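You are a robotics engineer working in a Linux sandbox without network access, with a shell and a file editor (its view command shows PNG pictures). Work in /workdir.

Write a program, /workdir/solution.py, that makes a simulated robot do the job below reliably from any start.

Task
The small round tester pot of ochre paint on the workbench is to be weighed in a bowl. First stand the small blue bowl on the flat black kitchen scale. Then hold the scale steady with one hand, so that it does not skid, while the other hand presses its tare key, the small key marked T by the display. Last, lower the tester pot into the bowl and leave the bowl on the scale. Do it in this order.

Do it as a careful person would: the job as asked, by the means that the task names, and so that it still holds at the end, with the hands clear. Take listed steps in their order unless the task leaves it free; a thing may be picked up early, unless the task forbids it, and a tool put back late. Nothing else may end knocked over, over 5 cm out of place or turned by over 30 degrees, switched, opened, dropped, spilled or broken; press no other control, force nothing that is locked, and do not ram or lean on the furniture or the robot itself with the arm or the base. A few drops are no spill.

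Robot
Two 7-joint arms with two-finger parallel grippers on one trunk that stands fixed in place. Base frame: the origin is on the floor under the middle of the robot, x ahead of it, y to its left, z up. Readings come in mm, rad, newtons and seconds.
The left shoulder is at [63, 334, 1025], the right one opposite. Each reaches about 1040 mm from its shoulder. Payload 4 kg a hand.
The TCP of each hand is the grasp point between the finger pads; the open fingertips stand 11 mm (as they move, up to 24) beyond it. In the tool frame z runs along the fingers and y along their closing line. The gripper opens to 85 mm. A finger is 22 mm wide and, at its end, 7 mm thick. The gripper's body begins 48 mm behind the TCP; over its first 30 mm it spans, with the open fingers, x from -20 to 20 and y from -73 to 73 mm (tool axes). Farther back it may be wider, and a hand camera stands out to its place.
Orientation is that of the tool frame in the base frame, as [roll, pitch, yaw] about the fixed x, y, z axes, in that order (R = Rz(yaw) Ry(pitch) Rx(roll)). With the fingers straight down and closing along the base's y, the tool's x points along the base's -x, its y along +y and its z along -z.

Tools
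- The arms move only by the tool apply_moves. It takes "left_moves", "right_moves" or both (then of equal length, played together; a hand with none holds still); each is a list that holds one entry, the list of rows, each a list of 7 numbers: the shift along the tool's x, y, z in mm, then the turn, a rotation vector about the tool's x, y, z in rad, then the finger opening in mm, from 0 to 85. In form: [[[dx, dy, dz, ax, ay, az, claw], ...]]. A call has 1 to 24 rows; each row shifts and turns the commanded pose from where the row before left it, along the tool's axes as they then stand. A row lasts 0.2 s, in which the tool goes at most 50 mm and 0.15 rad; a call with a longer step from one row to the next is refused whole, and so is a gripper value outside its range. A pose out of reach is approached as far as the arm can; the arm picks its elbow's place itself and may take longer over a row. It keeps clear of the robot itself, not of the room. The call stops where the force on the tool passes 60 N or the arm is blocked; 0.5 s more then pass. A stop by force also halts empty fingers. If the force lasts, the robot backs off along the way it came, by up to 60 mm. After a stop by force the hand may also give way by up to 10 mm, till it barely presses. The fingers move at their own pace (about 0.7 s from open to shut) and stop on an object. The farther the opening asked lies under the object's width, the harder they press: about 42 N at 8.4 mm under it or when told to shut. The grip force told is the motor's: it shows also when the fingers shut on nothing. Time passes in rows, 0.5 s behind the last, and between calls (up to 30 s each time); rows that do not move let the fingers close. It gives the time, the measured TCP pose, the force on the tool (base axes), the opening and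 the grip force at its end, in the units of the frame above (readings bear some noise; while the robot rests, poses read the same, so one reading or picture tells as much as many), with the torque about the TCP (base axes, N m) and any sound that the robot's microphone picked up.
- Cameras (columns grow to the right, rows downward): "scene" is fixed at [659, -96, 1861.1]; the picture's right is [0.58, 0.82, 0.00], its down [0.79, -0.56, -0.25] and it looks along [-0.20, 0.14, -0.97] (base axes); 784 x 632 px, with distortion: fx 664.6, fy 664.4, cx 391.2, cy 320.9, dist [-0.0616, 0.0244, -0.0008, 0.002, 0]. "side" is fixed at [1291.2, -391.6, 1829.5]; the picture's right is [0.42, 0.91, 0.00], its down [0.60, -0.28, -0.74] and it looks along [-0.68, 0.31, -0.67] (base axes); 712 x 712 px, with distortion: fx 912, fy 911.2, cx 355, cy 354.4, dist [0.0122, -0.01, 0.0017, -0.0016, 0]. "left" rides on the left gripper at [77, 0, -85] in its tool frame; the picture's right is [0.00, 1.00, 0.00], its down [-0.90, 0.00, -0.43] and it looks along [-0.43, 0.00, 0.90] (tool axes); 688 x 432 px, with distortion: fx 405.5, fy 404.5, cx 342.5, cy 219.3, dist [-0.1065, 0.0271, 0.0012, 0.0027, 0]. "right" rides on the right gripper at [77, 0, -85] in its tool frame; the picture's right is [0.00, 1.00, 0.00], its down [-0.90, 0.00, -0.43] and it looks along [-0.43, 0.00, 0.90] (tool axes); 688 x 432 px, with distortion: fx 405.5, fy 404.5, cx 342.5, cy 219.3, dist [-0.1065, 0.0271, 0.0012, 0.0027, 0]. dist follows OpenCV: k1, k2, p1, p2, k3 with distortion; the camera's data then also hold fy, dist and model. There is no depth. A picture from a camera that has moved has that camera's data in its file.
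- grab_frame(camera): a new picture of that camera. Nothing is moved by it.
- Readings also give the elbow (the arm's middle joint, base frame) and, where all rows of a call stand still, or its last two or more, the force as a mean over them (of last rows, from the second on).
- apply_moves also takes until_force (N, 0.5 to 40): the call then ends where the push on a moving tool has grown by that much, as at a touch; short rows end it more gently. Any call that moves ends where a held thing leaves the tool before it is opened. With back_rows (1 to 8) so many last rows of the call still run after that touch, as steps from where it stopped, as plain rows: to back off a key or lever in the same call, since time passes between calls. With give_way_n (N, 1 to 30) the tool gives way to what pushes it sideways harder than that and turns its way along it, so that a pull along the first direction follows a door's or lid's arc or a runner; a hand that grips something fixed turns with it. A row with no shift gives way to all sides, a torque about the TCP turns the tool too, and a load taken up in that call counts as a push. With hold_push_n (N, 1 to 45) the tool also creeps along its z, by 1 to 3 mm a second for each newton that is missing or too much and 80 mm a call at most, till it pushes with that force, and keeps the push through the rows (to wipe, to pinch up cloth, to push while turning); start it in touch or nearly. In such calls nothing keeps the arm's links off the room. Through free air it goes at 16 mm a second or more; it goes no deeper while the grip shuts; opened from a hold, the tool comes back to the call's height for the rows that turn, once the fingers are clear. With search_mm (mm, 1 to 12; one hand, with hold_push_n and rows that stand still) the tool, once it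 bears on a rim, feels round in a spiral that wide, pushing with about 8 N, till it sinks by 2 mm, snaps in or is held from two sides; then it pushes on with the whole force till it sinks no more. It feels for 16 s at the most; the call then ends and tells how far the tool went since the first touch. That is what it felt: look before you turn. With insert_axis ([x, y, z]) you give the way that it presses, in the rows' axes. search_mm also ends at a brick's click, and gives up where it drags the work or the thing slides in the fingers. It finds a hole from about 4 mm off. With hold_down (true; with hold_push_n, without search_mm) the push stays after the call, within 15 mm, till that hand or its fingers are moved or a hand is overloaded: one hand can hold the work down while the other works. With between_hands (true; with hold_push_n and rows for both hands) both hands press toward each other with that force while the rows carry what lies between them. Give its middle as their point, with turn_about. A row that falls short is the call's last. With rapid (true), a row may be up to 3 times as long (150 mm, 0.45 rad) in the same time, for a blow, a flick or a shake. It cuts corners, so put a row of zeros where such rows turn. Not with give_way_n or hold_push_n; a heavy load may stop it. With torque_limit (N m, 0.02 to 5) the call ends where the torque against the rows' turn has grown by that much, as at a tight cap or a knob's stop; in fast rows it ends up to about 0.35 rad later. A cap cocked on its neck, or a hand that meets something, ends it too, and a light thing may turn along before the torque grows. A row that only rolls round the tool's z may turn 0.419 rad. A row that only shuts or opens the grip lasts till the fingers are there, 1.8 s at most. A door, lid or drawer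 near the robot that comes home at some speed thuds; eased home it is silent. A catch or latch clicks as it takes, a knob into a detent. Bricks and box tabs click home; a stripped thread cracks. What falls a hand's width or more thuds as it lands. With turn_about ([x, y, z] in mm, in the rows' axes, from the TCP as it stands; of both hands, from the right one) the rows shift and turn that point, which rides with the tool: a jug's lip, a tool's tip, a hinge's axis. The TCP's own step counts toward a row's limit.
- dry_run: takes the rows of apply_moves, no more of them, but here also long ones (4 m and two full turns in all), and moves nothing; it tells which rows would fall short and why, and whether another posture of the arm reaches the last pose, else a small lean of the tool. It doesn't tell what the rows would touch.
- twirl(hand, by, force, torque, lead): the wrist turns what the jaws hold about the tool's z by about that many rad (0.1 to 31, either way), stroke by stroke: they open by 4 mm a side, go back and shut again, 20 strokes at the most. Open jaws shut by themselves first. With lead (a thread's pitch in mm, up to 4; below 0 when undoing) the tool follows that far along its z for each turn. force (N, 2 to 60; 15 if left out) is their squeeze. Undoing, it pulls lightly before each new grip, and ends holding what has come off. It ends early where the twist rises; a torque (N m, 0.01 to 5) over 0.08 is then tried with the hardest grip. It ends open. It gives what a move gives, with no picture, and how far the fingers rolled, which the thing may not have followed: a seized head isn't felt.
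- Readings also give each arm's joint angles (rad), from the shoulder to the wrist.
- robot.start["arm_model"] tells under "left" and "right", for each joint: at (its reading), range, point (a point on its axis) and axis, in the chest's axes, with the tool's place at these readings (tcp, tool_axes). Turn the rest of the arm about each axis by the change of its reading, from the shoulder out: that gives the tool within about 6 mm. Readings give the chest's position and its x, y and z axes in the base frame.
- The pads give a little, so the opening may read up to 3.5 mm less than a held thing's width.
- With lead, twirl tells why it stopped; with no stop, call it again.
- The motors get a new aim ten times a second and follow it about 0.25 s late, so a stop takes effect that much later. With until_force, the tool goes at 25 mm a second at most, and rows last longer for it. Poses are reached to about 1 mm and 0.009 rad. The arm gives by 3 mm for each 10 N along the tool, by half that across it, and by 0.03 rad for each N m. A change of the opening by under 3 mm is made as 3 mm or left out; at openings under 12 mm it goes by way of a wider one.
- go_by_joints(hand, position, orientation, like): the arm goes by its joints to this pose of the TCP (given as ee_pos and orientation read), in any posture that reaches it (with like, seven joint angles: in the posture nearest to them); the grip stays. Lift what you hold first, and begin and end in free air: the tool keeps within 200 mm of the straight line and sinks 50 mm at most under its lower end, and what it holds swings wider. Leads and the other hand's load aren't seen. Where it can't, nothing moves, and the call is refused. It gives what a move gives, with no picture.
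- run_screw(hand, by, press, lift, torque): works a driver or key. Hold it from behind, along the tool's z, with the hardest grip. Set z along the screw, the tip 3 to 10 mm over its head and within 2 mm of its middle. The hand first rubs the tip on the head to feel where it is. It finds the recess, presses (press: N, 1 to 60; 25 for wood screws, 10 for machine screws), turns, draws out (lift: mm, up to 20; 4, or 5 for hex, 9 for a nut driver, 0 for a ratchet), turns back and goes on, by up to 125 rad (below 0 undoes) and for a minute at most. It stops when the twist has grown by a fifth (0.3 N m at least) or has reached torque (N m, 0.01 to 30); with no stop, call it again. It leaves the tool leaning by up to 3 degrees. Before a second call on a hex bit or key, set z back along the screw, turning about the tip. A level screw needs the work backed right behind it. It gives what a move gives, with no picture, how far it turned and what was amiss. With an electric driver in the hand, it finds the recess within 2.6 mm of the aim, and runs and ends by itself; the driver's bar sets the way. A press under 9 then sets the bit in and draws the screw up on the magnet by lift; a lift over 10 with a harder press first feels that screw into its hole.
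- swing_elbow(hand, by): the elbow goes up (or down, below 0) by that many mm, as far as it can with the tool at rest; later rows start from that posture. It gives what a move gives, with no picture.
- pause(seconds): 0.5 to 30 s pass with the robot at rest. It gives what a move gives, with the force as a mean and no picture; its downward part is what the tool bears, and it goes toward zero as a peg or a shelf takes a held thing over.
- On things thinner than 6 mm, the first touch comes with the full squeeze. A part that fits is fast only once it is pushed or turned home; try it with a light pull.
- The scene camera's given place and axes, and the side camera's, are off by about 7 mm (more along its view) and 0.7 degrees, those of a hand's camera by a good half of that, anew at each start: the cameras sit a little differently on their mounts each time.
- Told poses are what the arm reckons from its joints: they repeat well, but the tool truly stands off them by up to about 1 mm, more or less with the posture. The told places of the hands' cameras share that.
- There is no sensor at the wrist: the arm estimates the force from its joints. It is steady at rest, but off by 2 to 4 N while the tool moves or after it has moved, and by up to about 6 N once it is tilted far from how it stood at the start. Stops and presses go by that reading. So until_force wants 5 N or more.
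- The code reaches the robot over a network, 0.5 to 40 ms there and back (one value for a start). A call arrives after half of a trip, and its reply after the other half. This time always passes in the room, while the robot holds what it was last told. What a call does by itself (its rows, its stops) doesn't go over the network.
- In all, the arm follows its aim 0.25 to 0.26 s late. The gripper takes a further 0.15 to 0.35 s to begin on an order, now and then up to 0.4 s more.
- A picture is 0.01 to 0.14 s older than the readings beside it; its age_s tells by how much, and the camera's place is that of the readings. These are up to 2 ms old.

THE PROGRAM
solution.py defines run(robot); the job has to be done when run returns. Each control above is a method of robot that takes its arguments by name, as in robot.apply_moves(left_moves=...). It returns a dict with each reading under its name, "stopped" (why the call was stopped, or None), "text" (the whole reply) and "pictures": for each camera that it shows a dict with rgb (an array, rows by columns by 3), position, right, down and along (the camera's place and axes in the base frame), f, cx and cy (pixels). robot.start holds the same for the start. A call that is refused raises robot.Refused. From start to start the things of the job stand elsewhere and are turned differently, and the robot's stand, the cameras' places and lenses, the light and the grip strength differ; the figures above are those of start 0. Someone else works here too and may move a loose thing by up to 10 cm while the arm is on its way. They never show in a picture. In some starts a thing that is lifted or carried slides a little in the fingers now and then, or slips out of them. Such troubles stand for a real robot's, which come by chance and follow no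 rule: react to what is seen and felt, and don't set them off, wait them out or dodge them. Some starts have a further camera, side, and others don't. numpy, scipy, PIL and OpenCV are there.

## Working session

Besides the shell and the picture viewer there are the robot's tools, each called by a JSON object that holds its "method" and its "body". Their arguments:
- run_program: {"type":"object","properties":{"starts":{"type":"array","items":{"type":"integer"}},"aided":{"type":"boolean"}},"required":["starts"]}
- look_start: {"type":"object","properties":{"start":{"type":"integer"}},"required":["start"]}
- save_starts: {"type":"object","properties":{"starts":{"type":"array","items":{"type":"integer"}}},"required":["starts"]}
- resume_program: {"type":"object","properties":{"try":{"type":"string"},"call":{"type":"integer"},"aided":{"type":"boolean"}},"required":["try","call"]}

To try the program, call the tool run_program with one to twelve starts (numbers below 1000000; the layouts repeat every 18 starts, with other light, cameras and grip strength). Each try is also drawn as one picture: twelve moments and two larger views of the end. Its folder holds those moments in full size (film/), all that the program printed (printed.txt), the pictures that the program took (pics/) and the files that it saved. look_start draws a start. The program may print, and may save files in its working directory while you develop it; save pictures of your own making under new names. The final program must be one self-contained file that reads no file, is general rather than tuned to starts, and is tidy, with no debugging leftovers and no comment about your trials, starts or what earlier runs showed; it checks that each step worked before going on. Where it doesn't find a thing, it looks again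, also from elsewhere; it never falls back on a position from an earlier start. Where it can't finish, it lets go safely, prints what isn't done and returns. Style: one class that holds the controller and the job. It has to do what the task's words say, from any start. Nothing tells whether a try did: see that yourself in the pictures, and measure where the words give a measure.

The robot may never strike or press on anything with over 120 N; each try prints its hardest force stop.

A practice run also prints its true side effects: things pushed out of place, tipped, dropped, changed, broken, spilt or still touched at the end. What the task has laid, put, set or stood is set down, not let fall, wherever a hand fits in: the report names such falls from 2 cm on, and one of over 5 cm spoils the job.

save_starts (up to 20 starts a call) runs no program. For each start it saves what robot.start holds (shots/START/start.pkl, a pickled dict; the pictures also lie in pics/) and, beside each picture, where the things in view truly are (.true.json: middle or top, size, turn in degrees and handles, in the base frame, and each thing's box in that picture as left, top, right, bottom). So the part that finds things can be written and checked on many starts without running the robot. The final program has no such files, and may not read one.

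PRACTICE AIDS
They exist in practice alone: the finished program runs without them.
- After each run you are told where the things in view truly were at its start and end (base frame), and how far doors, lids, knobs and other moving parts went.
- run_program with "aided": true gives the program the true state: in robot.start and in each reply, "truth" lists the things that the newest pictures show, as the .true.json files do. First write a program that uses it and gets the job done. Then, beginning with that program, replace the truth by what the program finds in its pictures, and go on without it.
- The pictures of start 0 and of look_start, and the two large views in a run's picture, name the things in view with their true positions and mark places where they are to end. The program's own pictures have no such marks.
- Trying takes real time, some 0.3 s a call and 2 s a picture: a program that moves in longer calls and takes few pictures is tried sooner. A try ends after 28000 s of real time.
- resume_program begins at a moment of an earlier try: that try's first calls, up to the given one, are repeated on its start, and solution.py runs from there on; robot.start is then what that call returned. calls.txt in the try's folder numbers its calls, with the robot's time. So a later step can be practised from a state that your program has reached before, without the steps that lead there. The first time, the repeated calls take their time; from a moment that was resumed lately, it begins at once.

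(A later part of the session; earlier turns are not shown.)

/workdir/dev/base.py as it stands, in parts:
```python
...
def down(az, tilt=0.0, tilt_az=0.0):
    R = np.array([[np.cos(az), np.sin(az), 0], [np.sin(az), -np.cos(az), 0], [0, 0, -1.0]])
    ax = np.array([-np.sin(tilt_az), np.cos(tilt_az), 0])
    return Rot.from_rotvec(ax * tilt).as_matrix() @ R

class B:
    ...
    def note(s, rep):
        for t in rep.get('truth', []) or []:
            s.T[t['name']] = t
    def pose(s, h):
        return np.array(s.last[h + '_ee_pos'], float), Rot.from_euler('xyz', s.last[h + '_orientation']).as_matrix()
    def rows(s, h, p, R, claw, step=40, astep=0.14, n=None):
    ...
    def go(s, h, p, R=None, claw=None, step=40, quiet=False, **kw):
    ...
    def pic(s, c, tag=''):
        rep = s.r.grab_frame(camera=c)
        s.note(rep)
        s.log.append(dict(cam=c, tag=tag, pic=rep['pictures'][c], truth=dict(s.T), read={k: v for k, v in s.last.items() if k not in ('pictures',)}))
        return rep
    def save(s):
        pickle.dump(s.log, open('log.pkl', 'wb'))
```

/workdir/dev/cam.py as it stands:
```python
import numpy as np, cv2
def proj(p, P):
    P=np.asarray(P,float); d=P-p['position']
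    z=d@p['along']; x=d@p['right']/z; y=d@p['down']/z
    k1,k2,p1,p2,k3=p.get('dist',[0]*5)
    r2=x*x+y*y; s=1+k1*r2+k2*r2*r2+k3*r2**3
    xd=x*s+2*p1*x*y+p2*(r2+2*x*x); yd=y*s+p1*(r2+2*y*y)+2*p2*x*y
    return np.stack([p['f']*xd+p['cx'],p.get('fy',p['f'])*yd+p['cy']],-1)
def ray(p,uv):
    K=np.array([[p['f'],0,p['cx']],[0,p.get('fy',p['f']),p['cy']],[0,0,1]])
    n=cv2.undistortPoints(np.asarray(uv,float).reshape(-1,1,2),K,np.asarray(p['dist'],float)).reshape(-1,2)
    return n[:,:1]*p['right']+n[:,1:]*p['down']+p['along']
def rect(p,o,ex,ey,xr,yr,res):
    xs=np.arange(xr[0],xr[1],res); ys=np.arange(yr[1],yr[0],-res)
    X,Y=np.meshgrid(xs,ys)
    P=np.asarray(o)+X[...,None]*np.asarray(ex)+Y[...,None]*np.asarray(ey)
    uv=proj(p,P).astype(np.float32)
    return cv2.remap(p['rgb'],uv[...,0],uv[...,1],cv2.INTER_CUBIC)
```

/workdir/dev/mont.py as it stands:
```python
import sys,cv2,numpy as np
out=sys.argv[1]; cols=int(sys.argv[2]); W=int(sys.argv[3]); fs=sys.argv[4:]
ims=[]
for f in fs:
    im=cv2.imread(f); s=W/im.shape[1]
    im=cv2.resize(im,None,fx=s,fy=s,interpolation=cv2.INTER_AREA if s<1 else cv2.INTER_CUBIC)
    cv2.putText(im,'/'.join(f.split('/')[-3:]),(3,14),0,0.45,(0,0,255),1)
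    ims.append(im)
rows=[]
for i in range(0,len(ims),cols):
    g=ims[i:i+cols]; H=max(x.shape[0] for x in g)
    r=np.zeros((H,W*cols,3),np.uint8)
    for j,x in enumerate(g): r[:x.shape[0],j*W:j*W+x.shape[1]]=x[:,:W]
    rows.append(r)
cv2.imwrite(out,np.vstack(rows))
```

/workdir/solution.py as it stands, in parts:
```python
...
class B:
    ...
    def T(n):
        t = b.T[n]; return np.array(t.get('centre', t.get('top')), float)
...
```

View /tmp/a.png

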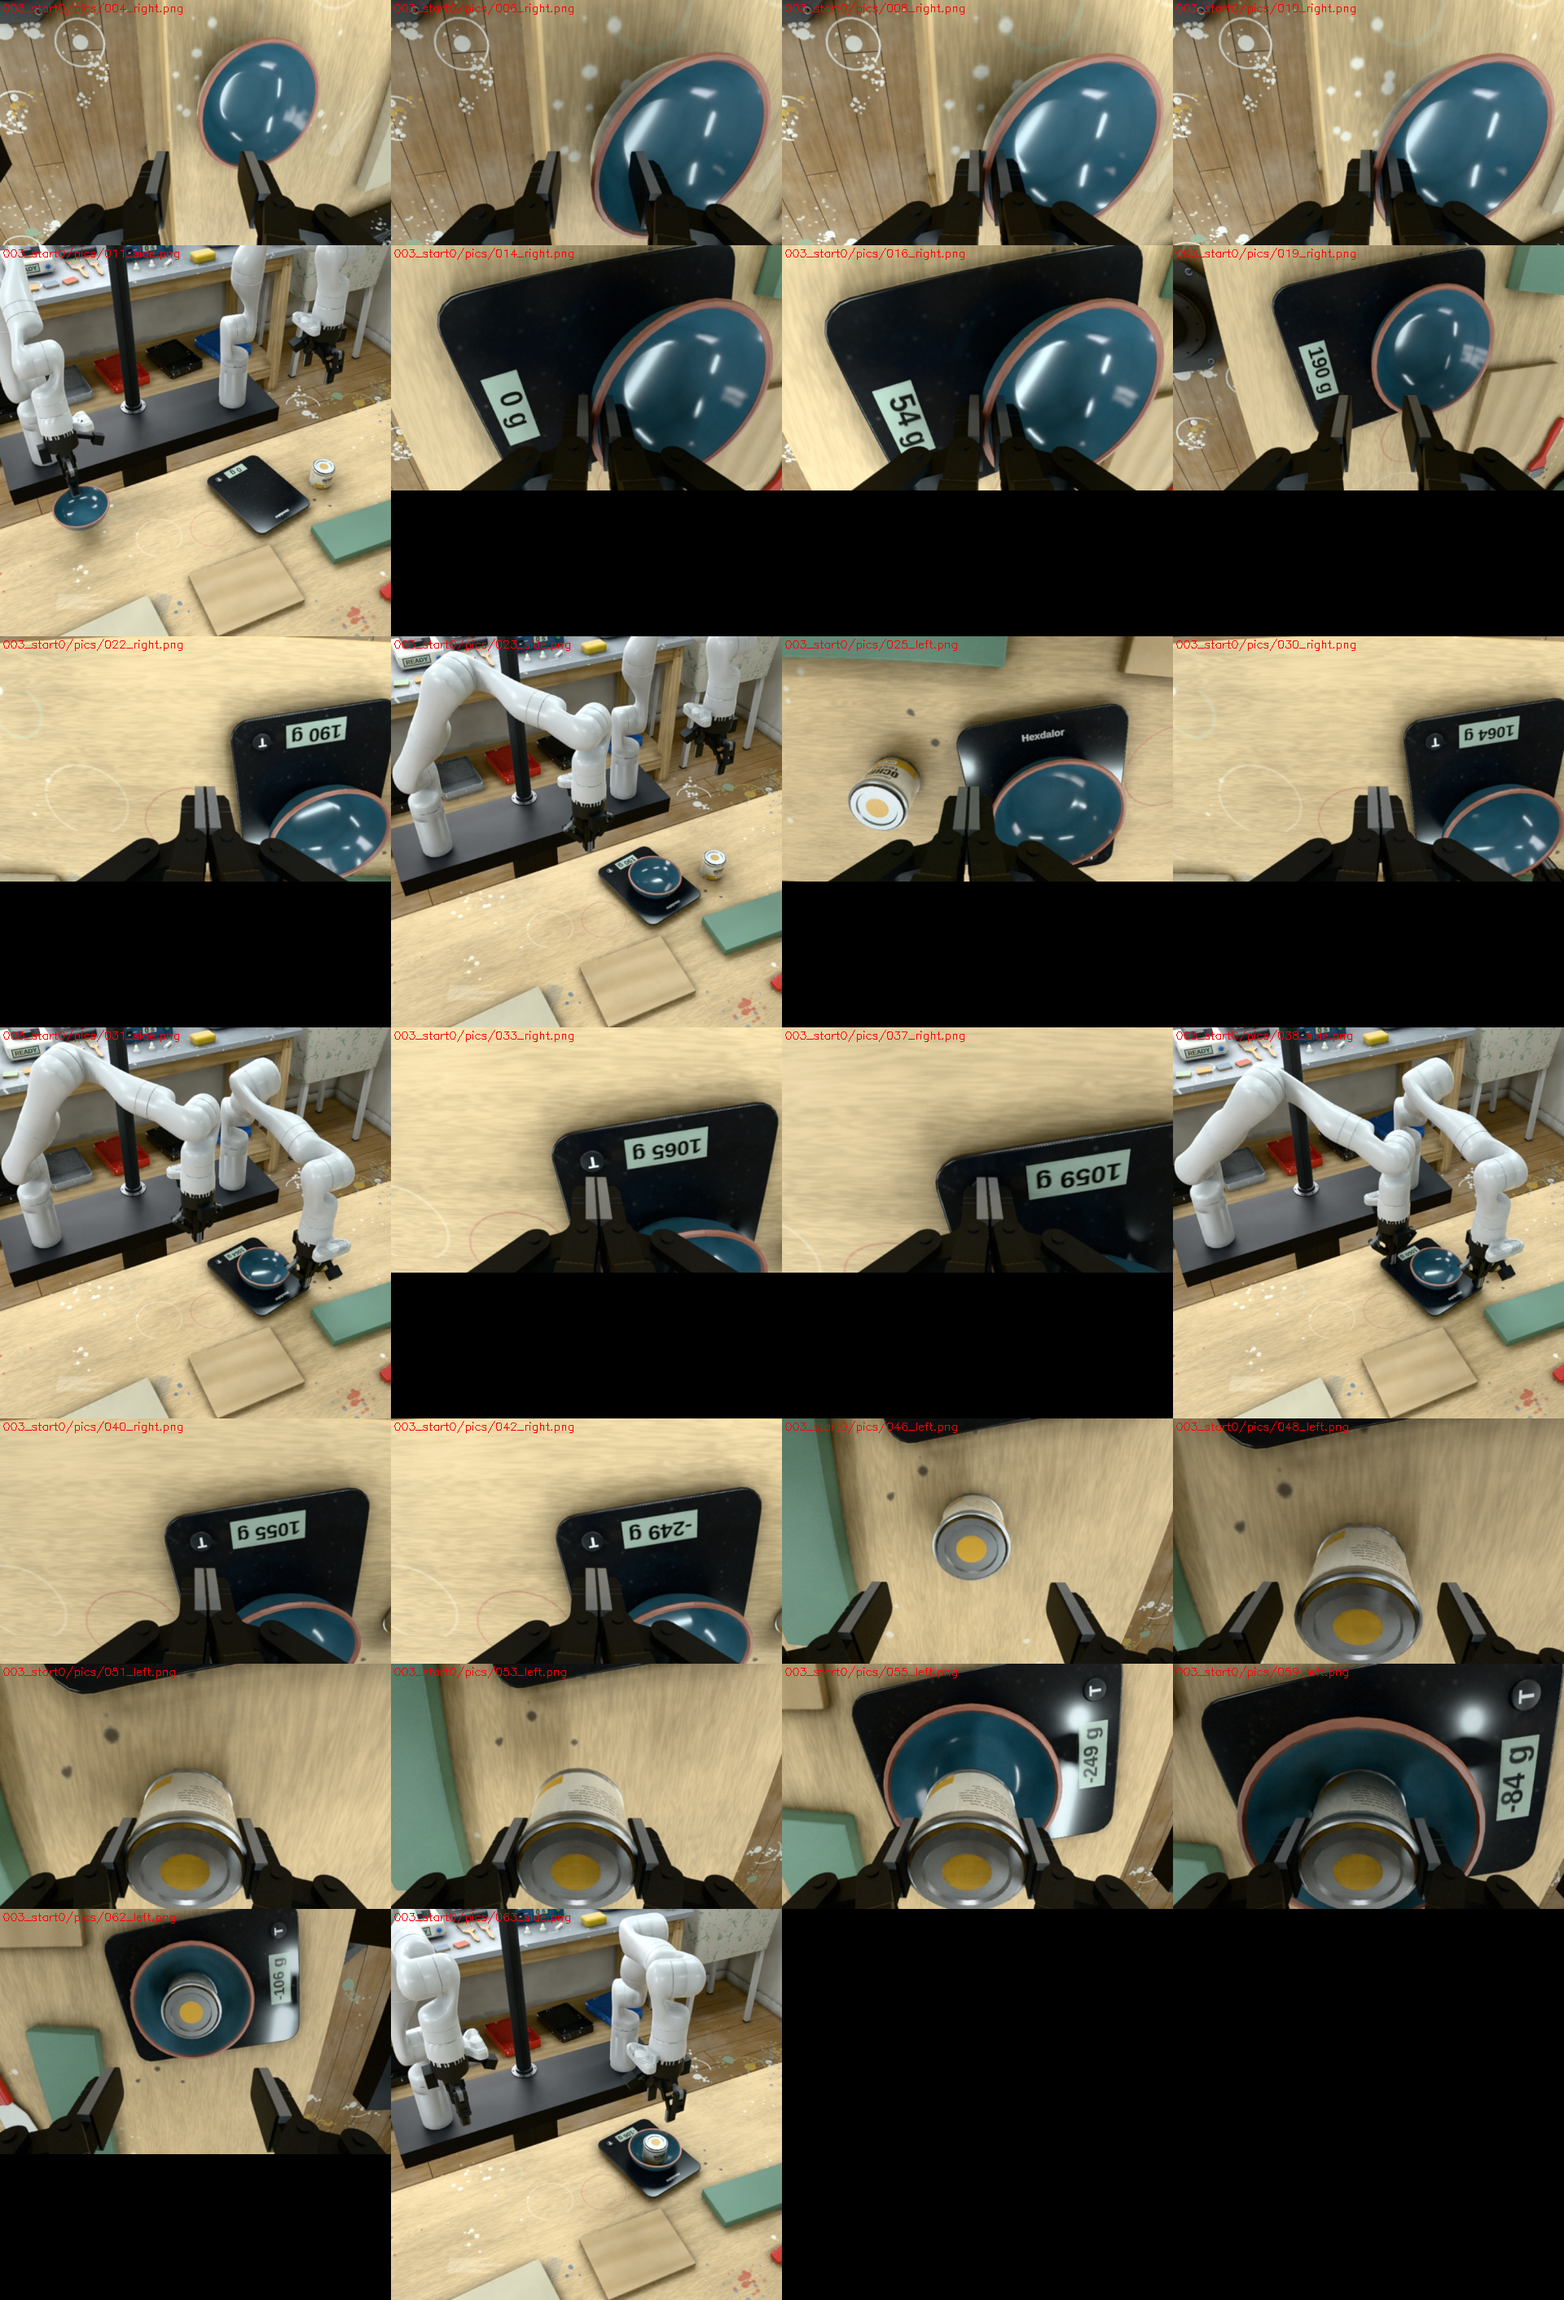

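```bash
cd /workdir; sed -n 15,24p runs/003_start0/calls.txt; cat dev/base.py > solution.py; cat >> solution.py <<'EOF'

def run(robot):
    b = B(robot)
    def still(h, claw, n=1, **kw):
        b.claw[h] = claw
        b.last = robot.apply_moves(**{h + '_moves': [[[0, 0, 0, 0, 0, 0, claw]] * n]}, **kw); b.note(b.last)
        print('still', h, b.last[h + '_ee_pos'], b.last[h + '_wrist_force'], b.last[h + '_torque'], b.last[h + '_gripper_width'], b.last[h + '_grasp_force'], b.last['stopped'], b.last['time'])
    sc = np.array([591., 107, 889]); a = np.radians(-80); ex = np.array([np.cos(a), np.sin(a), 0]); ey = np.array([-np.sin(a), np.cos(a), 0])
    key = np.array([516., 38, 899])
    b.claw = {'left': 0, 'right': 0}
    b.go('right', [key[0], key[1] - 90, 1000], down(np.pi), 0)
    for (x, y) in [(-65, -90), (-84, -60), (-88, 20), (-60, 112)]:
        hold = sc + x * ex + y * ey
        R = down(a + np.pi / 2 - np.pi) if y < -70 else down(a + np.pi / 2)
        R = down(a + np.pi / 2)
        b.go('left', [hold[0], hold[1], 1000], R, 0)
        b.go('left', [hold[0], hold[1], 930])
        b.go('left', [hold[0], hold[1], 915], step=2, until_force=5)
        still('left', 0, 8, hold_push_n=10, hold_down=True); b.pic('right')
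        b.go('left', [hold[0], hold[1], 1000])
    # timing of the tare, nothing else on the scale
    b.go('left', [450, 350, 1100], down(-np.pi / 2))
    b.go('right', [key[0], key[1], 960], down(np.pi), 0)
    b.go('right', [key[0], key[1], 932])
    r = b.go('right', [key[0], key[1], 915], step=1, until_force=8); print(r['text'][-300:]); b.pic('right')
    b.last = robot.pause(seconds=3); b.pic('right')
    b.go('right', [key[0], key[1], 935]); b.pic('right')
    for i in range(3):
        b.last = robot.pause(seconds=0.5); b.pic('right'); print(b.last['time'], b.last['text'][-100:])
    b.save()
EOF
```

```text
15 18.6 s apply_moves
16 19.6 s apply_moves
17 19.6 s grab_frame
18 22.6 s apply_moves
19 22.7 s grab_frame
20 22.7 s grab_frame
21 25.7 s apply_moves
22 25.8 s grab_frame
23 26.9 s apply_moves
24 29.0 s apply_moves
```

{"method": "resume_program", "body": {"try": "003_start0", "call": 18, "aided": true}}

```text
start 0: the program ran to its end; ended at 70 s after 40 calls; force stops 0; side effects: none; picture: runs/004_start0/film.png
truly, at the start (base frame, mm): small bowl middle [501.0, -308.0, 902.0], turned -179.0 degrees; kitchen scale pan top [609.0, 110.0, 898.0], turned -80.0 degrees; kitchen scale middle [591.0, 107.0, 889.0], turned -80.0 degrees; kitchen scale tare button middle [516.0, 38.0, 899.0], slid to -0.0 (shut 0.0, open 2.0); tester pot middle [620.0, 280.0, 907.0], turned 90.0 degrees; tin lid middle [620.0, 280.0, 937.0], turned 90.0 degrees
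truly, at the end (base frame, mm): small bowl middle [610.0, 111.0, 920.0], turned -179.0 degrees; kitchen scale pan top [609.0, 110.0, 898.0], turned -80.0 degrees; kitchen scale middle [591.0, 107.0, 889.0], turned -80.0 degrees; kitchen scale tare button middle [516.0, 38.0, 899.0], slid to -0.0 (shut 0.0, open 2.0); tester pot middle [620.0, 280.0, 907.0], turned 90.0 degrees; tin lid middle [620.0, 280.0, 937.0], turned 90.0 degrees; sample board middle [810.0, -50.0, 886.0], turned 88.0 degrees; painted skirting piece middle [800.0, 300.0, 891.0], turned 86.0 degrees
truly, parts that move: kitchen scale tare button slides from 0 (shut) to 2 (open) mm: -0 at the start, -0 to 1.6 on the way, -0 at the end; heat gun switch slides from 0 (shut) to 14 (open) mm: 0 at the start, 0 to 0 on the way, 0 at the end
 -1.6, 0.6] w 0.0 31.3 stop None pics [] t 47.8 q [0.314, 0.927, 0.36, 0.557, -0.286, 1.688, -0.3]
left go [690.9 185.5 930. ] err [ 1.  -0.1  0.6] [-0.11  0.11 -0.  ] F [0.3, 0.2, 0.7] w 0.0 31.6 stop None pics [] t 48.7 q [0.34, 0.932, 0.347, 0.775, -0.279, 1.47, -0.272]
left go [690.9 185.5 915. ] err [ 0.4 -0.4  6.2] [0. 0. 0.] F [-0.5, 1.1, 3.9] w 0.0 31.5 stop stopped in row 8 (left hand): the force on the tool changed by as much as was asked; the commanded pose now lies on the row's line, as far along as the tool got pics [] t 50.7 q [0.342, 0.937, 0.346, 0.796, -0.278, 1.445, -0.271]
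still left [691.4, 185.3, 921.2] [-2.1, 1.5, 9.5] [0.04, 0.15, -0.06] 0.0 31.6 None 52.9
left go [ 690.9  185.5 1000. ] err [-0.1  0.1 -6.5] [ 0.18 -0.    0.  ] F [-1.9, -1.9, -0.7] w 0.0 31.3 stop None pics [] t 53.8 q [0.316, 0.918, 0.342, 0.595, -0.269, 1.655, -0.302]
left go [ 450.  350. 1100.] err [ 0.2 -0.3  0.2] [-0.26  0.17  0.18] F [-0.2, -0.2, -0.5] w 0.0 32.2 stop None pics [] t 57.0 q [-0.028, 0.188, 0.037, 1.473, -0.01, 1.487, 1.639]
right go [516.  38. 960.] err [-0.2  0.2 -0.1] [0.21 0.   0.03] F [0.7, 0.4, 1.5] w 0.0 34.0 stop None pics [] t 58.1 q [0.562, 0.747, -0.253, 1.058, 0.178, 1.36, 2.353]
right go [516.  38. 932.] err [ 0.1 -0.8  0.1] [-0.18  0.    0.  ] F [0.5, 0.4, 0.7] w 0.0 33.9 stop None pics [] t 58.8 q [0.553, 0.763, -0.257, 1.119, 0.183, 1.281, 2.347]
right go [516.  38. 915.] err [-0.3  0.1  7.5] [0. 0. 0.] F [0.6, 0.3, 2.7] w 0.0 31.8 stop stopped in row 17 (right hand): the force on the tool changed by as much as was asked; the commanded pose now lies on the row's line, as far along as the tool got pics [] t 62.7 q [0.553, 0.771, -0.257, 1.133, 0.187, 1.258, 2.344]
's z of: [6.109, -1.047]
chest position: [0.1, -0.1, 1024.7]
chest axes: [[1.0, 0.0, 0.0], [0.0, 1.0, 0.0], [0.0, 0.0, 1.0]]
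heard: click
stopped in row 17 (right hand): the force on the tool changed by as much as was asked; the commanded pose now lies on the row's line, as far along as the tool got
right go [516.  38. 935.] err [ 0.1 -0.7 -1. ] [0. 0. 0.] F [0.3, 1.2, 0.0] w 0.0 33.3 stop None pics [] t 67.0 q [0.552, 0.763, -0.26, 1.114, 0.187, 1.288, 2.347]
68.1 
chest position: [0.1, -0.1, 1024.7]
chest axes: [[1.0, 0.0, 0.0], [0.0, 1.0, 0.0], [0.0, 0.0, 1.0]]
69.2 
chest position: [0.1, -0.1, 1024.7]
chest axes: [[1.0, 0.0, 0.0], [0.0, 1.0, 0.0], [0.0, 0.0, 1.0]]
70.2 
chest position: [0.1, -0.1, 1024.7]
chest axes: [[1.0, 0.0, 0.0], [0.0, 1.0, 0.0], [0.0, 0.0, 1.0]]
```

```bash
cd /workdir; grep still runs/004_start0/printed.txt | cut -c1-200; python3 dev/mont.py /tmp/a.png 4 400 $(ls runs/004_start0/pics/*right.png | tail -10)
```

```text
still left [491.4, 155.3, 921.5] [0.4, -0.1, 10.6] [0.18, 0.35, 0.0] 0.0 32.5 None 31.8
still left [517.4, 179.2, 921.2] [-1.8, 0.5, 10.5] [0.2, 0.19, 0.01] 0.0 31.2 None 38.4
still left [595.0, 196.9, 921.4] [-2.1, -0.8, 10.1] [0.26, 0.07, 0.18] 0.0 31.1 None 45.6
still left [691.4, 185.3, 921.2] [-2.1, 1.5, 9.5] [0.04, 0.15, -0.06] 0.0 31.6 None 52.9
```

View /tmp/a.png

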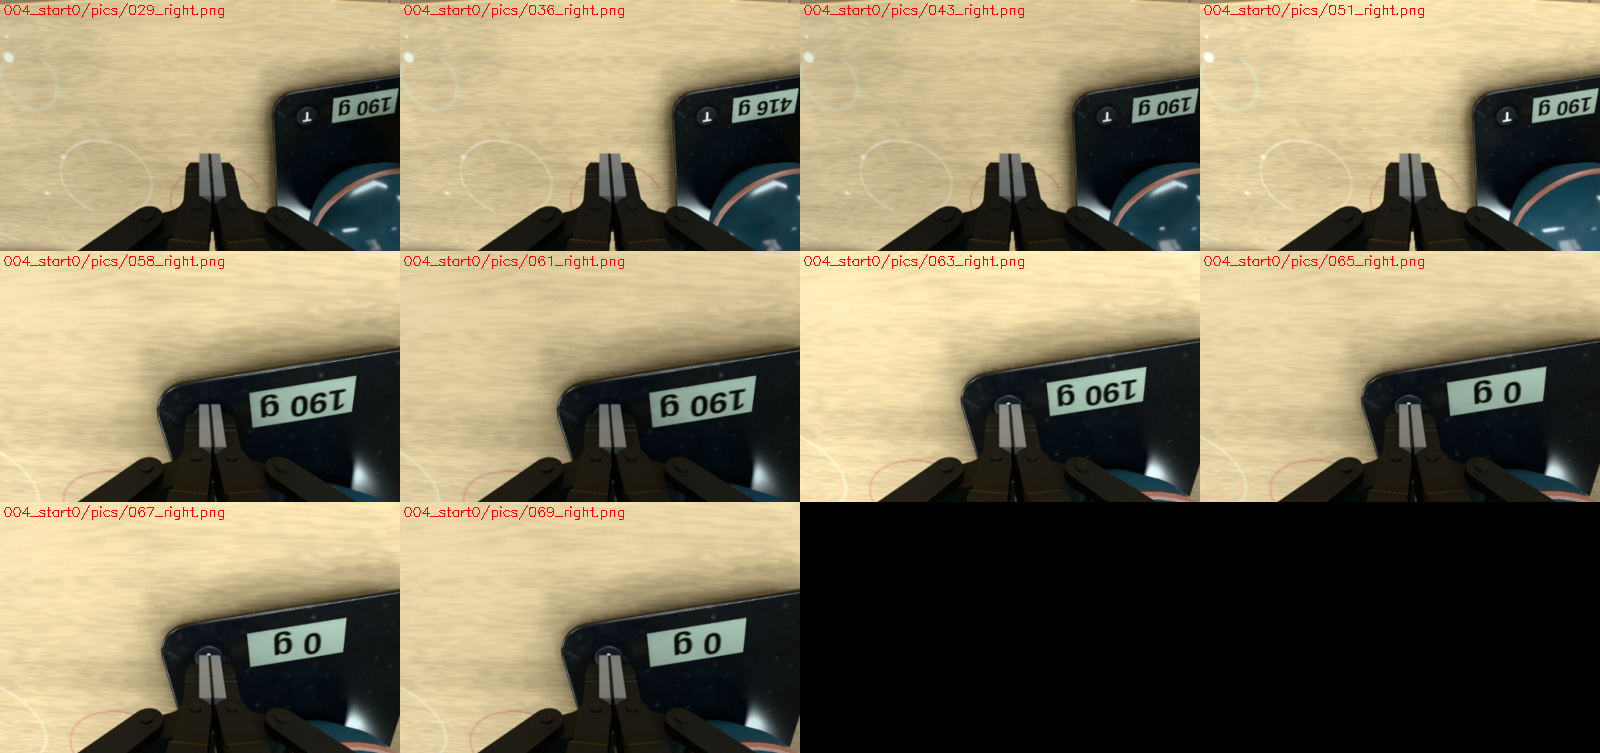

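{"method": "save_starts", "body": {"starts": [18,19,20,21,22,23,24,25,26,27,28,29,30,31,32,33,34,35,36,37]}}

```text
shots/18: start.pkl, pics/000_scene.true.json, pics/000_right.true.json, pics/000_left.true.json, pics/000_side.true.json
shots/19: start.pkl, pics/000_scene.true.json, pics/000_right.true.json, pics/000_left.true.json, pics/000_side.true.json
shots/20: start.pkl, pics/000_scene.true.json, pics/000_right.true.json, pics/000_left.true.json, pics/000_side.true.json
shots/21: start.pkl, pics/000_scene.true.json, pics/000_right.true.json, pics/000_left.true.json, pics/000_side.true.json
shots/22: start.pkl, pics/000_scene.true.json, pics/000_right.true.json, pics/000_left.true.json, pics/000_side.true.json
shots/23: start.pkl, pics/000_scene.true.json, pics/000_right.true.json, pics/000_left.true.json, pics/000_side.true.json
shots/24: start.pkl, pics/000_scene.true.json, pics/000_right.true.json, pics/000_left.true.json, pics/000_side.true.json
shots/25: start.pkl, pics/000_scene.true.json, pics/000_right.true.json, pics/000_left.true.json, pics/000_side.true.json
shots/26: start.pkl, pics/000_scene.true.json, pics/000_right.true.json, pics/000_left.true.json, pics/000_side.true.json
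shots/27: start.pkl, pics/000_scene.true.json, pics/000_right.true.json, pics/000_left.true.json, pics/000_side.true.json
shots/28: start.pkl, pics/000_scene.true.json, pics/000_right.true.json, pics/000_left.true.json, pics/000_side.true.json
shots/29: start.pkl, pics/000_scene.true.json, pics/000_right.true.json, pics/000_left.true.json, pics/000_side.true.json
shots/30: start.pkl, pics/000_scene.true.json, pics/000_right.true.json, pics/000_left.true.json, pics/000_side.true.json
shots/31: start.pkl, pics/000_scene.true.json, pics/000_right.true.json, pics/000_left.true.json, pics/000_side.true.json
shots/32: start.pkl, pics/000_scene.true.json, pics/000_right.true.json, pics/000_left.true.json, pics/000_side.true.json
shots/33: start.pkl, pics/000_scene.true.json, pics/000_right.true.json, pics/000_left.true.json, pics/000_side.true.json
shots/34: start.pkl, pics/000_scene.true.json, pics/000_right.true.json, pics/000_left.true.json, pics/000_side.true.json
shots/35: start.pkl, pics/000_scene.true.json, pics/000_right.true.json, pics/000_left.true.json, pics/000_side.true.json
shots/36: start.pkl, pics/000_scene.true.json, pics/000_right.true.json, pics/000_left.true.json, pics/000_side.true.json
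shots/37: start.pkl, pics/000_scene.true.json, pics/000_right.true.json, pics/000_left.true.json, pics/000_side.true.json
```

```bash
cd /workdir; python3 - <<'EOF'
import sys; sys.path.insert(0,'dev')
from cam import *
import pickle
from scipy.spatial.transform import Rotation as Rot
ims=[]
for i in range(38):
    s=pickle.load(open(f'shots/{i}/start.pkl','rb'))
    h='left' if i%2 else 'right'
    p=s['pictures'][h]
    R=Rot.from_euler('xyz',s[h+'_orientation']).as_matrix(); t=np.array(s[h+'_ee_pos'])
    print(i,list(s['pictures']),p['rgb'].shape,p['f'],p['cx'],p['cy'],p.get('dist'),p.get('model'),(R.T@(p['position']-t)).round(1),(R.T@p['along']).round(2),s[h+'_gripper_width'],s['pictures']['scene'].get('model'), [t['foot_top_z'][0] for t in __import__('json').load(open(f'shots/{i}/pics/000_scene.true.json'))['things'] if t['name']=='kitchen scale'])
    im=p['rgb'][:,:,::-1].copy()
    for sg in (-1,1):
        P=np.array([[11,49.5*sg,11],[11,42.5*sg,11],[-11,42.5*sg,11],[-11,42.5*sg,-26]])@R.T+t
        cv2.polylines(im,[(proj(p,P)*16).astype(np.int32)],False,(0,0,255),1,cv2.LINE_AA,4)
    im=cv2.resize(im,(480,302),interpolation=cv2.INTER_AREA)
    cv2.putText(im,str(i),(5,20),0,.7,(0,0,255),2)
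    ims.append(im)
cv2.imwrite('/tmp/a.png',np.vstack([np.hstack(ims[k:k+4]) for k in range(18,38,4)]))
EOF
```

```text
0 ['scene', 'right', 'left', 'side'] (432, 688, 3) 405.5 342.5 219.3 [-0.1065  0.0271  0.0012  0.0027  0.    ] radial [ 77.4  -0.1 -84.3] [-0.43 -0.    0.9 ] 85.2 radial [880.0]
1 ['scene', 'right', 'left', 'side'] (432, 688, 3) 405.5 342.5 219.3 [-0.1065  0.0271  0.0012  0.0027  0.    ] radial [ 76.4   0.2 -85.1] [-0.43  0.    0.9 ] 85.2 radial [880.0]
2 ['scene', 'right', 'left', 'side'] (432, 688, 3) 405.5 342.5 219.3 [-0.1065  0.0271  0.0012  0.0027  0.    ] radial [ 77.3   0.4 -84.2] [-0.43  0.    0.9 ] 85.2 radial [880.0]
3 ['scene', 'right', 'left', 'side'] (432, 688, 3) 405.5 342.5 219.3 [-0.1065  0.0271  0.0012  0.0027  0.    ] radial [ 76.7   0.1 -84.9] [-0.43 -0.    0.9 ] 85.1 radial [880.0]
4 ['scene', 'right', 'left', 'side'] (432, 688, 3) 405.5 342.5 219.3 [-0.1065  0.0271  0.0012  0.0027  0.    ] radial [ 76.3  -0.2 -84.4] [-0.43  0.    0.9 ] 85.3 radial [880.0]
5 ['scene', 'right', 'left', 'side'] (432, 688, 3) 405.5 342.5 219.3 [-0.1065  0.0271  0.0012  0.0027  0.    ] radial [ 76.7   0.3 -85.2] [-0.43  0.    0.9 ] 85.0 radial [880.0]
6 ['scene', 'right', 'left', 'side'] (432, 688, 3) 405.5 342.5 219.3 [-0.1065  0.0271  0.0012  0.0027  0.    ] radial [ 77.2  -0.9 -83.8] [-0.43  0.    0.9 ] 85.2 radial [880.0]
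7 ['scene', 'right', 'left', 'side'] (432, 688, 3) 405.5 342.5 219.3 [-0.1065  0.0271  0.0012  0.0027  0.    ] radial [ 77.   -0.1 -85. ] [-0.43 -0.    0.9 ] 85.2 radial [880.0]
8 ['scene', 'right', 'left', 'side'] (432, 688, 3) 405.5 342.5 219.3 [-0.1065  0.0271  0.0012  0.0027  0.    ] radial [ 76.   -0.1 -84.4] [-0.43 -0.    0.9 ] 85.1 radial [880.0]
9 ['scene', 'right', 'left', 'side'] (432, 688, 3) 405.5 342.5 219.3 [-0.1065  0.0271  0.0012  0.0027  0.    ] radial [ 76.7   0.2 -84.7] [-0.43  0.    0.9 ] 85.2 radial [880.0]
10 ['scene', 'right', 'left', 'side'] (432, 688, 3) 405.5 342.5 219.3 [-0.1065  0.0271  0.0012  0.0027  0.    ] radial [ 77.2   0.2 -84.5] [-0.43 -0.    0.9 ] 85.0 radial [880.0]
11 ['scene', 'right', 'left', 'side'] (432, 688, 3) 405.5 342.5 219.3 [-0.1065  0.0271  0.0012  0.0027  0.    ] radial [ 77.   -0.1 -84.7] [-0.43  0.    0.9 ] 85.3 radial [880.0]
12 ['scene', 'right', 'left', 'side'] (432, 688, 3) 405.5 342.5 219.3 [-0.1065  0.0271  0.0012  0.0027  0.    ] radial [ 76.4  -0.3 -84.4] [-0.43  0.    0.9 ] 85.1 radial [880.0]
13 ['scene', 'right', 'left', 'side'] (432, 688, 3) 405.5 342.5 219.3 [-0.1065  0.0271  0.0012  0.0027  0.    ] radial [ 76.7  -0.3 -85.1] [-0.43  0.    0.9 ] 85.1 radial [880.0]
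14 ['scene', 'right', 'left', 'side'] (432, 688, 3) 405.5 342.5 219.3 [-0.1065  0.0271  0.0012  0.0027  0.    ] radial [ 77.    0.7 -83.9] [-0.43 -0.    0.9 ] 85.3 radial [880.0]
15 ['scene', 'right', 'left', 'side'] (432, 688, 3) 405.5 342.5 219.3 [-0.1065  0.0271  0.0012  0.0027  0.    ] radial [ 77.    0.3 -85.2] [-0.43 -0.    0.9 ] 85.2 radial [880.0]
16 ['scene', 'right', 'left', 'side'] (432, 688, 3) 405.5 342.5 219.3 [-0.1065  0.0271  0.0012  0.0027  0.    ] radial [ 76.4   0.2 -84.4] [-0.43  0.    0.9 ] 85.2 radial [880.0]
17 ['scene', 'right', 'left', 'side'] (432, 688, 3) 405.5 342.5 219.3 [-0.1065  0.0271  0.0012  0.0027  0.    ] radial [ 77.2  -0.1 -84.7] [-0.43 -0.    0.9 ] 85.3 radial [880.0]
18 ['scene', 'right', 'left', 'side'] (432, 688, 3) 405.5 342.5 219.3 [-0.1065  0.0271  0.0012  0.0027  0.    ] radial [ 77.4  -0.1 -84.2] [-0.43 -0.    0.9 ] 85.1 radial [880.0]
19 ['scene', 'right', 'left', 'side'] (432, 688, 3) 405.5 342.5 219.3 [-0.1065  0.0271  0.0012  0.0027  0.    ] radial [ 76.7  -0.4 -84.7] [-0.43  0.    0.9 ] 85.2 radial [880.0]
20 ['scene', 'right', 'left', 'side'] (432, 688, 3) 405.5 342.5 219.3 [-0.1065  0.0271  0.0012  0.0027  0.    ] radial [ 76.6  -0.5 -84.5] [-0.43  0.    0.9 ] 85.2 radial [880.0]
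21 ['scene', 'right', 'left', 'side'] (432, 688, 3) 405.5 342.5 219.3 [-0.1065  0.0271  0.0012  0.0027  0.    ] radial [ 76.9   0.1 -84.8] [-0.43  0.    0.9 ] 85.3 radial [880.0]
22 ['scene', 'right', 'left', 'side'] (432, 688, 3) 405.5 342.5 219.3 [-0.1065  0.0271  0.0012  0.0027  0.    ] radial [ 77.4  -0.4 -84.2] [-0.43  0.    0.9 ] 85.2 radial [880.0]
23 ['scene', 'right', 'left', 'side'] (432, 688, 3) 405.5 342.5 219.3 [-0.1065  0.0271  0.0012  0.0027  0.    ] radial [ 76.9   0.5 -84.9] [-0.43 -0.    0.9 ] 85.1 radial [880.0]
24 ['scene', 'right', 'left', 'side'] (432, 688, 3) 405.5 342.5 219.3 [-0.1065  0.0271  0.0012  0.0027  0.    ] radial [ 76.2  -0.8 -83.3] [-0.43 -0.    0.9 ] 85.2 radial [880.0]
25 ['scene', 'right', 'left', 'side'] (432, 688, 3) 405.5 342.5 219.3 [-0.1065  0.0271  0.0012  0.0027  0.    ] radial [ 76.8  -0.3 -84.8] [-0.43  0.    0.9 ] 85.1 radial [880.0]
26 ['scene', 'right', 'left', 'side'] (432, 688, 3) 405.5 342.5 219.3 [-0.1065  0.0271  0.0012  0.0027  0.    ] radial [ 76.7  -0.8 -84.3] [-0.43  0.    0.9 ] 85.2 radial [880.0]
27 ['scene', 'right', 'left', 'side'] (432, 688, 3) 405.5 342.5 219.3 [-0.1065  0.0271  0.0012  0.0027  0.    ] radial [ 76.8  -0.1 -85. ] [-0.43 -0.    0.9 ] 85.1 radial [880.0]
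28 ['scene', 'right', 'left', 'side'] (432, 688, 3) 405.5 342.5 219.3 [-0.1065  0.0271  0.0012  0.0027  0.    ] radial [ 76.3  -0.4 -84.2] [-0.43 -0.    0.9 ] 85.0 radial [880.0]
29 ['scene', 'right', 'left', 'side'] (432, 688, 3) 405.5 342.5 219.3 [-0.1065  0.0271  0.0012  0.0027  0.    ] radial [ 76.5   0.1 -85. ] [-0.43 -0.    0.9 ] 85.3 radial [880.0]
30 ['scene', 'right', 'left', 'side'] (432, 688, 3) 405.5 342.5 219.3 [-0.1065  0.0271  0.0012  0.0027  0.    ] radial [ 77.5   0.5 -84.2] [-0.43  0.    0.9 ] 85.1 radial [880.0]
31 ['scene', 'right', 'left', 'side'] (432, 688, 3) 405.5 342.5 219.3 [-0.1065  0.0271  0.0012  0.0027  0.    ] radial [ 77.1   0.  -84.9] [-0.43 -0.    0.9 ] 85.2 radial [880.0]
32 ['scene', 'right', 'left', 'side'] (432, 688, 3) 405.5 342.5 219.3 [-0.1065  0.0271  0.0012  0.0027  0.    ] radial [ 77.4  -1.1 -84.3] [-0.43 -0.    0.9 ] 85.1 radial [880.0]
33 ['scene', 'right', 'left', 'side'] (432, 688, 3) 405.5 342.5 219.3 [-0.1065  0.0271  0.0012  0.0027  0.    ] radial [ 77.2   0.5 -84.9] [-0.43 -0.    0.9 ] 85.1 radial [880.0]
34 ['scene', 'right', 'left', 'side'] (432, 688, 3) 405.5 342.5 219.3 [-0.1065  0.0271  0.0012  0.0027  0.    ] radial [ 77.4  -0.4 -84. ] [-0.43  0.    0.9 ] 85.2 radial [880.0]
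35 ['scene', 'right', 'left', 'side'] (432, 688, 3) 405.5 342.5 219.3 [-0.1065  0.0271  0.0012  0.0027  0.    ] radial [ 76.8   0.2 -84.8] [-0.43 -0.    0.9 ] 85.1 radial [880.0]
36 ['scene', 'right', 'left', 'side'] (432, 688, 3) 405.5 342.5 219.3 [-0.1065  0.0271  0.0012  0.0027  0.    ] radial [ 76.   -0.  -84.1] [-0.43  0.    0.9 ] 85.0 radial [880.0]
37 ['scene', 'right', 'left', 'side'] (432, 688, 3) 405.5 342.5 219.3 [-0.1065  0.0271  0.0012  0.0027  0.    ] radial [ 77.   -0.  -84.9] [-0.43 -0.    0.9 ] 85.3 radial [880.0]
```

View /tmp/a.png

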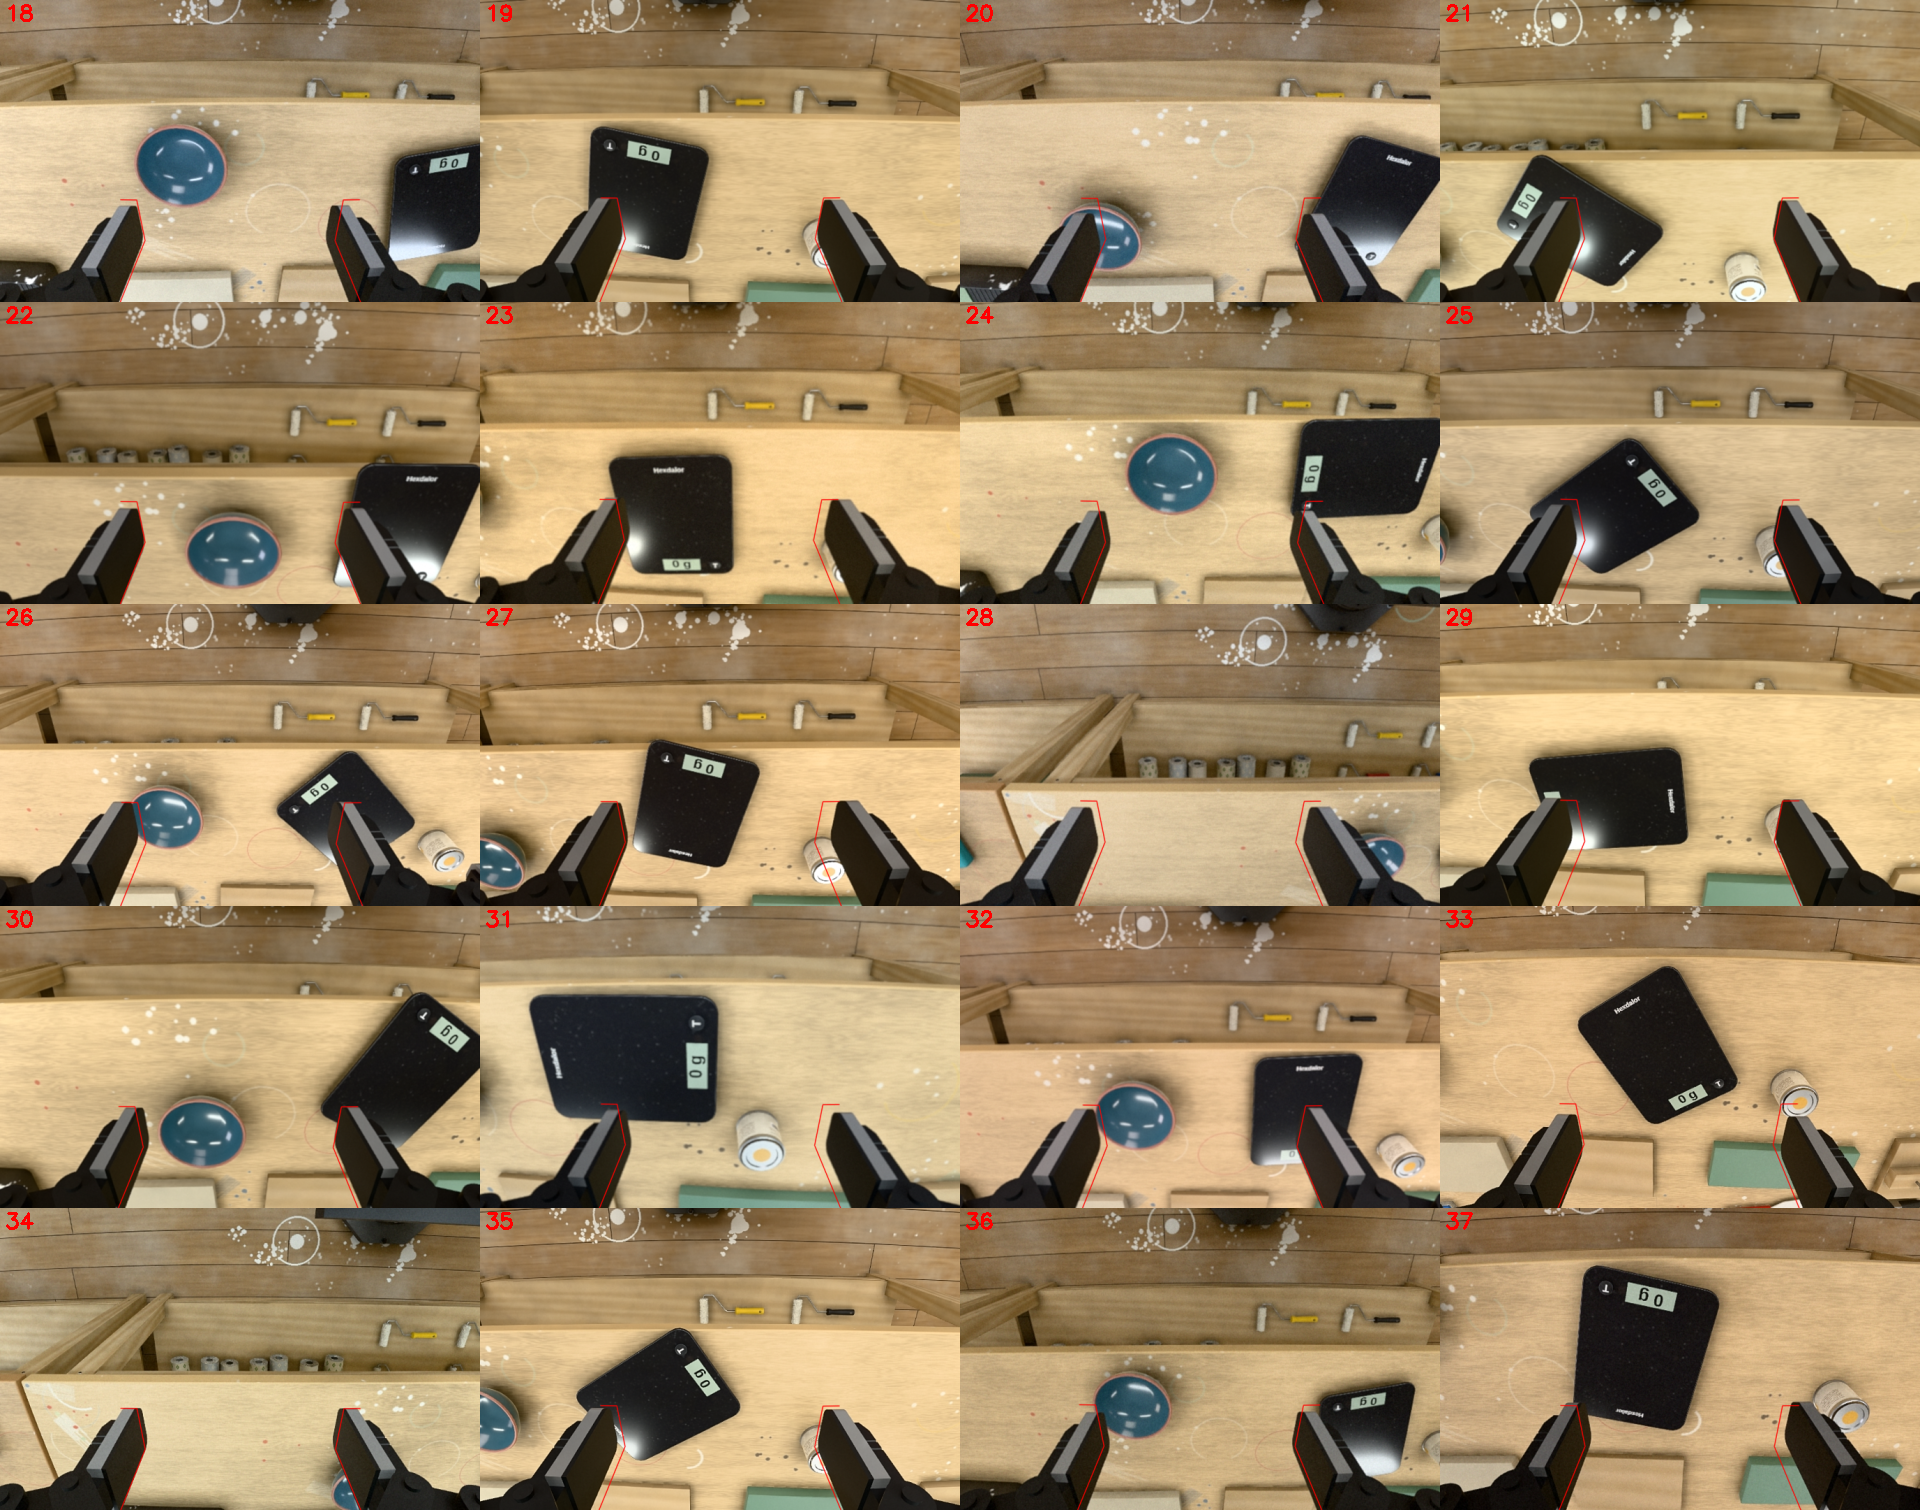

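```bash
cd /workdir; cat dev/base.py > solution.py; cat >> solution.py <<'EOF'

def run(robot):
    b = B(robot)
    try:
        job(b, robot)
    finally:
        b.save()

def job(b, robot):
    def T(n):
        t = b.T[n]; return np.array(t.get('centre', t.get('top')), float)
    def show(tag):
        print(tag, 't', b.last['time'], [(n[:12], b.T[n]['centre'], b.T[n]['yaw'], b.T[n]['tilt']) for n in ('small bowl', 'kitchen scale', 'tester pot')], 'TCP', b.last['left_ee_pos'], b.last['right_ee_pos'], 'w', b.last['left_gripper_width'], b.last['right_gripper_width'])
    def pic(c, tag):
        b.pic(c, tag); show(tag)
    def go(*a, **k):
        r = b.go(*a, quiet=True, **k)
        t = r['text'].split('chest axes')[1].split('\n')[1:]
        if t: print('   >>', t)
        return r
    def still(h, claw, n=1, **kw):
        b.claw[h] = claw
        b.last = robot.apply_moves(**{h + '_moves': [[[0, 0, 0, 0, 0, 0, claw]] * n]}, **kw); b.note(b.last)
    show('start')
    RL, RR = down(-np.pi / 2), down(np.pi / 2)
    go('left', [470, 420, 1090], RL); pic('left', 'rest')
    go('right', [470, -420, 1090], RR); pic('right', 'rest')
    sc = T('kitchen scale')
    go('right', [sc[0], sc[1], 1080], RR); pic('right', 'scale')
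    bo = T('small bowl')
    go('right', [bo[0], bo[1], 1030], RR); pic('right', 'bowl')
    u = np.array([-1., 0, 0]); R = down(np.pi / 2, np.radians(18), np.pi)
    for k in range(3):
        bo = T('small bowl')
        tip = bo + u * 55.5; tip[2] = 924 - 18
        g = tip - R[:, 2] * 24
        go('right', g - R[:, 2] * 45, R, 40); pic('right', 'bowl_pre')
        if np.linalg.norm(T('small bowl') - bo) < 3: break
    go('right', g, R, step=5, until_force=8); pic('right', 'bowl_at')
    still('right', 0)
    go('right', g + [0, 0, 42], R, step=10); pic('right', 'bowl_up')
    d = T('kitchen scale pan') - bo; d[2] = 0
    go('right', g + d * (1 - 150 / np.linalg.norm(d)) + [0, 0, 42], R, step=20); pic('right', 'bowl_mid')
    d = T('kitchen scale pan') - bo; d[2] = 0
    go('right', g + d + [0, 0, 42], R, step=20); pic('right', 'bowl_over')
    if b.last['right_gripper_width'] < 2:
        pic('scene', 'lost'); return
    go('right', g + d + [0, 0, 12], R, step=3, until_force=5); pic('right', 'bowl_down')
    still('right', 30)
    go('right', b.pose('right')[0] - R[:, 2] * 60, R)
    sc = T('kitchen scale')
    go('right', [sc[0], sc[1], 1080], RR, 85); pic('right', 'placed')
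    go('right', [470, -420, 1090], RR)
    sc = T('kitchen scale'); a = np.radians(b.T['kitchen scale']['yaw']); ex = np.array([np.cos(a), np.sin(a), 0]); ey = np.array([-np.sin(a), np.cos(a), 0])
    key = T('kitchen scale tare button')
    cands = [sc + 55 * ex + 109 * ey, sc - 55 * ex + 109 * ey, sc - 65 * ex - 90 * ey]
    hold = max(cands, key=lambda c: abs(c[1] - key[1]) + 0.25 * np.linalg.norm(c - key))
    H, P = ('left', 'right') if hold[1] > key[1] else ('right', 'left')
    print('hold', H, hold - key)
    RH = down(0); RP = down(0)
    go(H, [hold[0], hold[1], 1000], RH, 0); pic(H, 'hold_pre')
    go(H, [hold[0], hold[1], 935]); pic(H, 'hold_near')
    go(H, [hold[0], hold[1], 915], step=2, until_force=5)
    still(H, 0, 8, hold_push_n=10, hold_down=True)
    go(P, [key[0], key[1], 1000], RP, 0); pic(P, 'key_pre')
    go(P, [key[0], key[1], 935]); pic(P, 'key_near')
    go(P, [key[0], key[1], 915], step=1, until_force=12); print('F', b.last[P + '_wrist_force'], b.last[H + '_wrist_force'], b.T['kitchen scale tare button']['now']); pic('side' if 'side' in robot.start['pictures'] else 'scene', 'press')
    go(P, [key[0], key[1], 1000]); b.last = robot.pause(seconds=1); pic(P, 'key_after')
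    go(H, [hold[0], hold[1], 1020])
    go('right', [470, -420, 1090], RR, 85)
    R = RL
    po = T('tester pot')
    go('left', [po[0], po[1], 1030], R, 85); pic('left', 'pot')
    for k in range(3):
        po = T('tester pot')
        go('left', [po[0], po[1], 970], R, 85); pic('left', 'pot_pre')
        if np.linalg.norm(T('tester pot') - po) < 3: break
    go('left', [po[0], po[1], 925], R, step=5, until_force=8)
    still('left', 45)
    go('left', [po[0], po[1], 955], R, step=10); pic('left', 'pot_up')
    bo = T('small bowl'); d = po - bo; d[2] = 0; d *= 115 / np.linalg.norm(d)
    go('left', [bo[0] + d[0], bo[1] + d[1], 955], R, step=20)
    go('left', [bo[0] + d[0], bo[1] + d[1], 1002], R, step=15); pic('left', 'pot_mid')
    bo = T('small bowl')
    go('left', [bo[0], bo[1], 1002], R, step=20); pic('left', 'pot_over')
    if b.last['left_gripper_width'] < 50:
        pic('scene', 'lost'); return
    go('left', [bo[0], bo[1], 940], R, step=4, until_force=5)
    still('left', 72)
    go('left', [bo[0], bo[1], 1080], R, step=25); pic('left', 'end')
    go('left', [470, 420, 1090], RL, 85); pic('scene', 'end')
EOF
```

```text
(no output)
```

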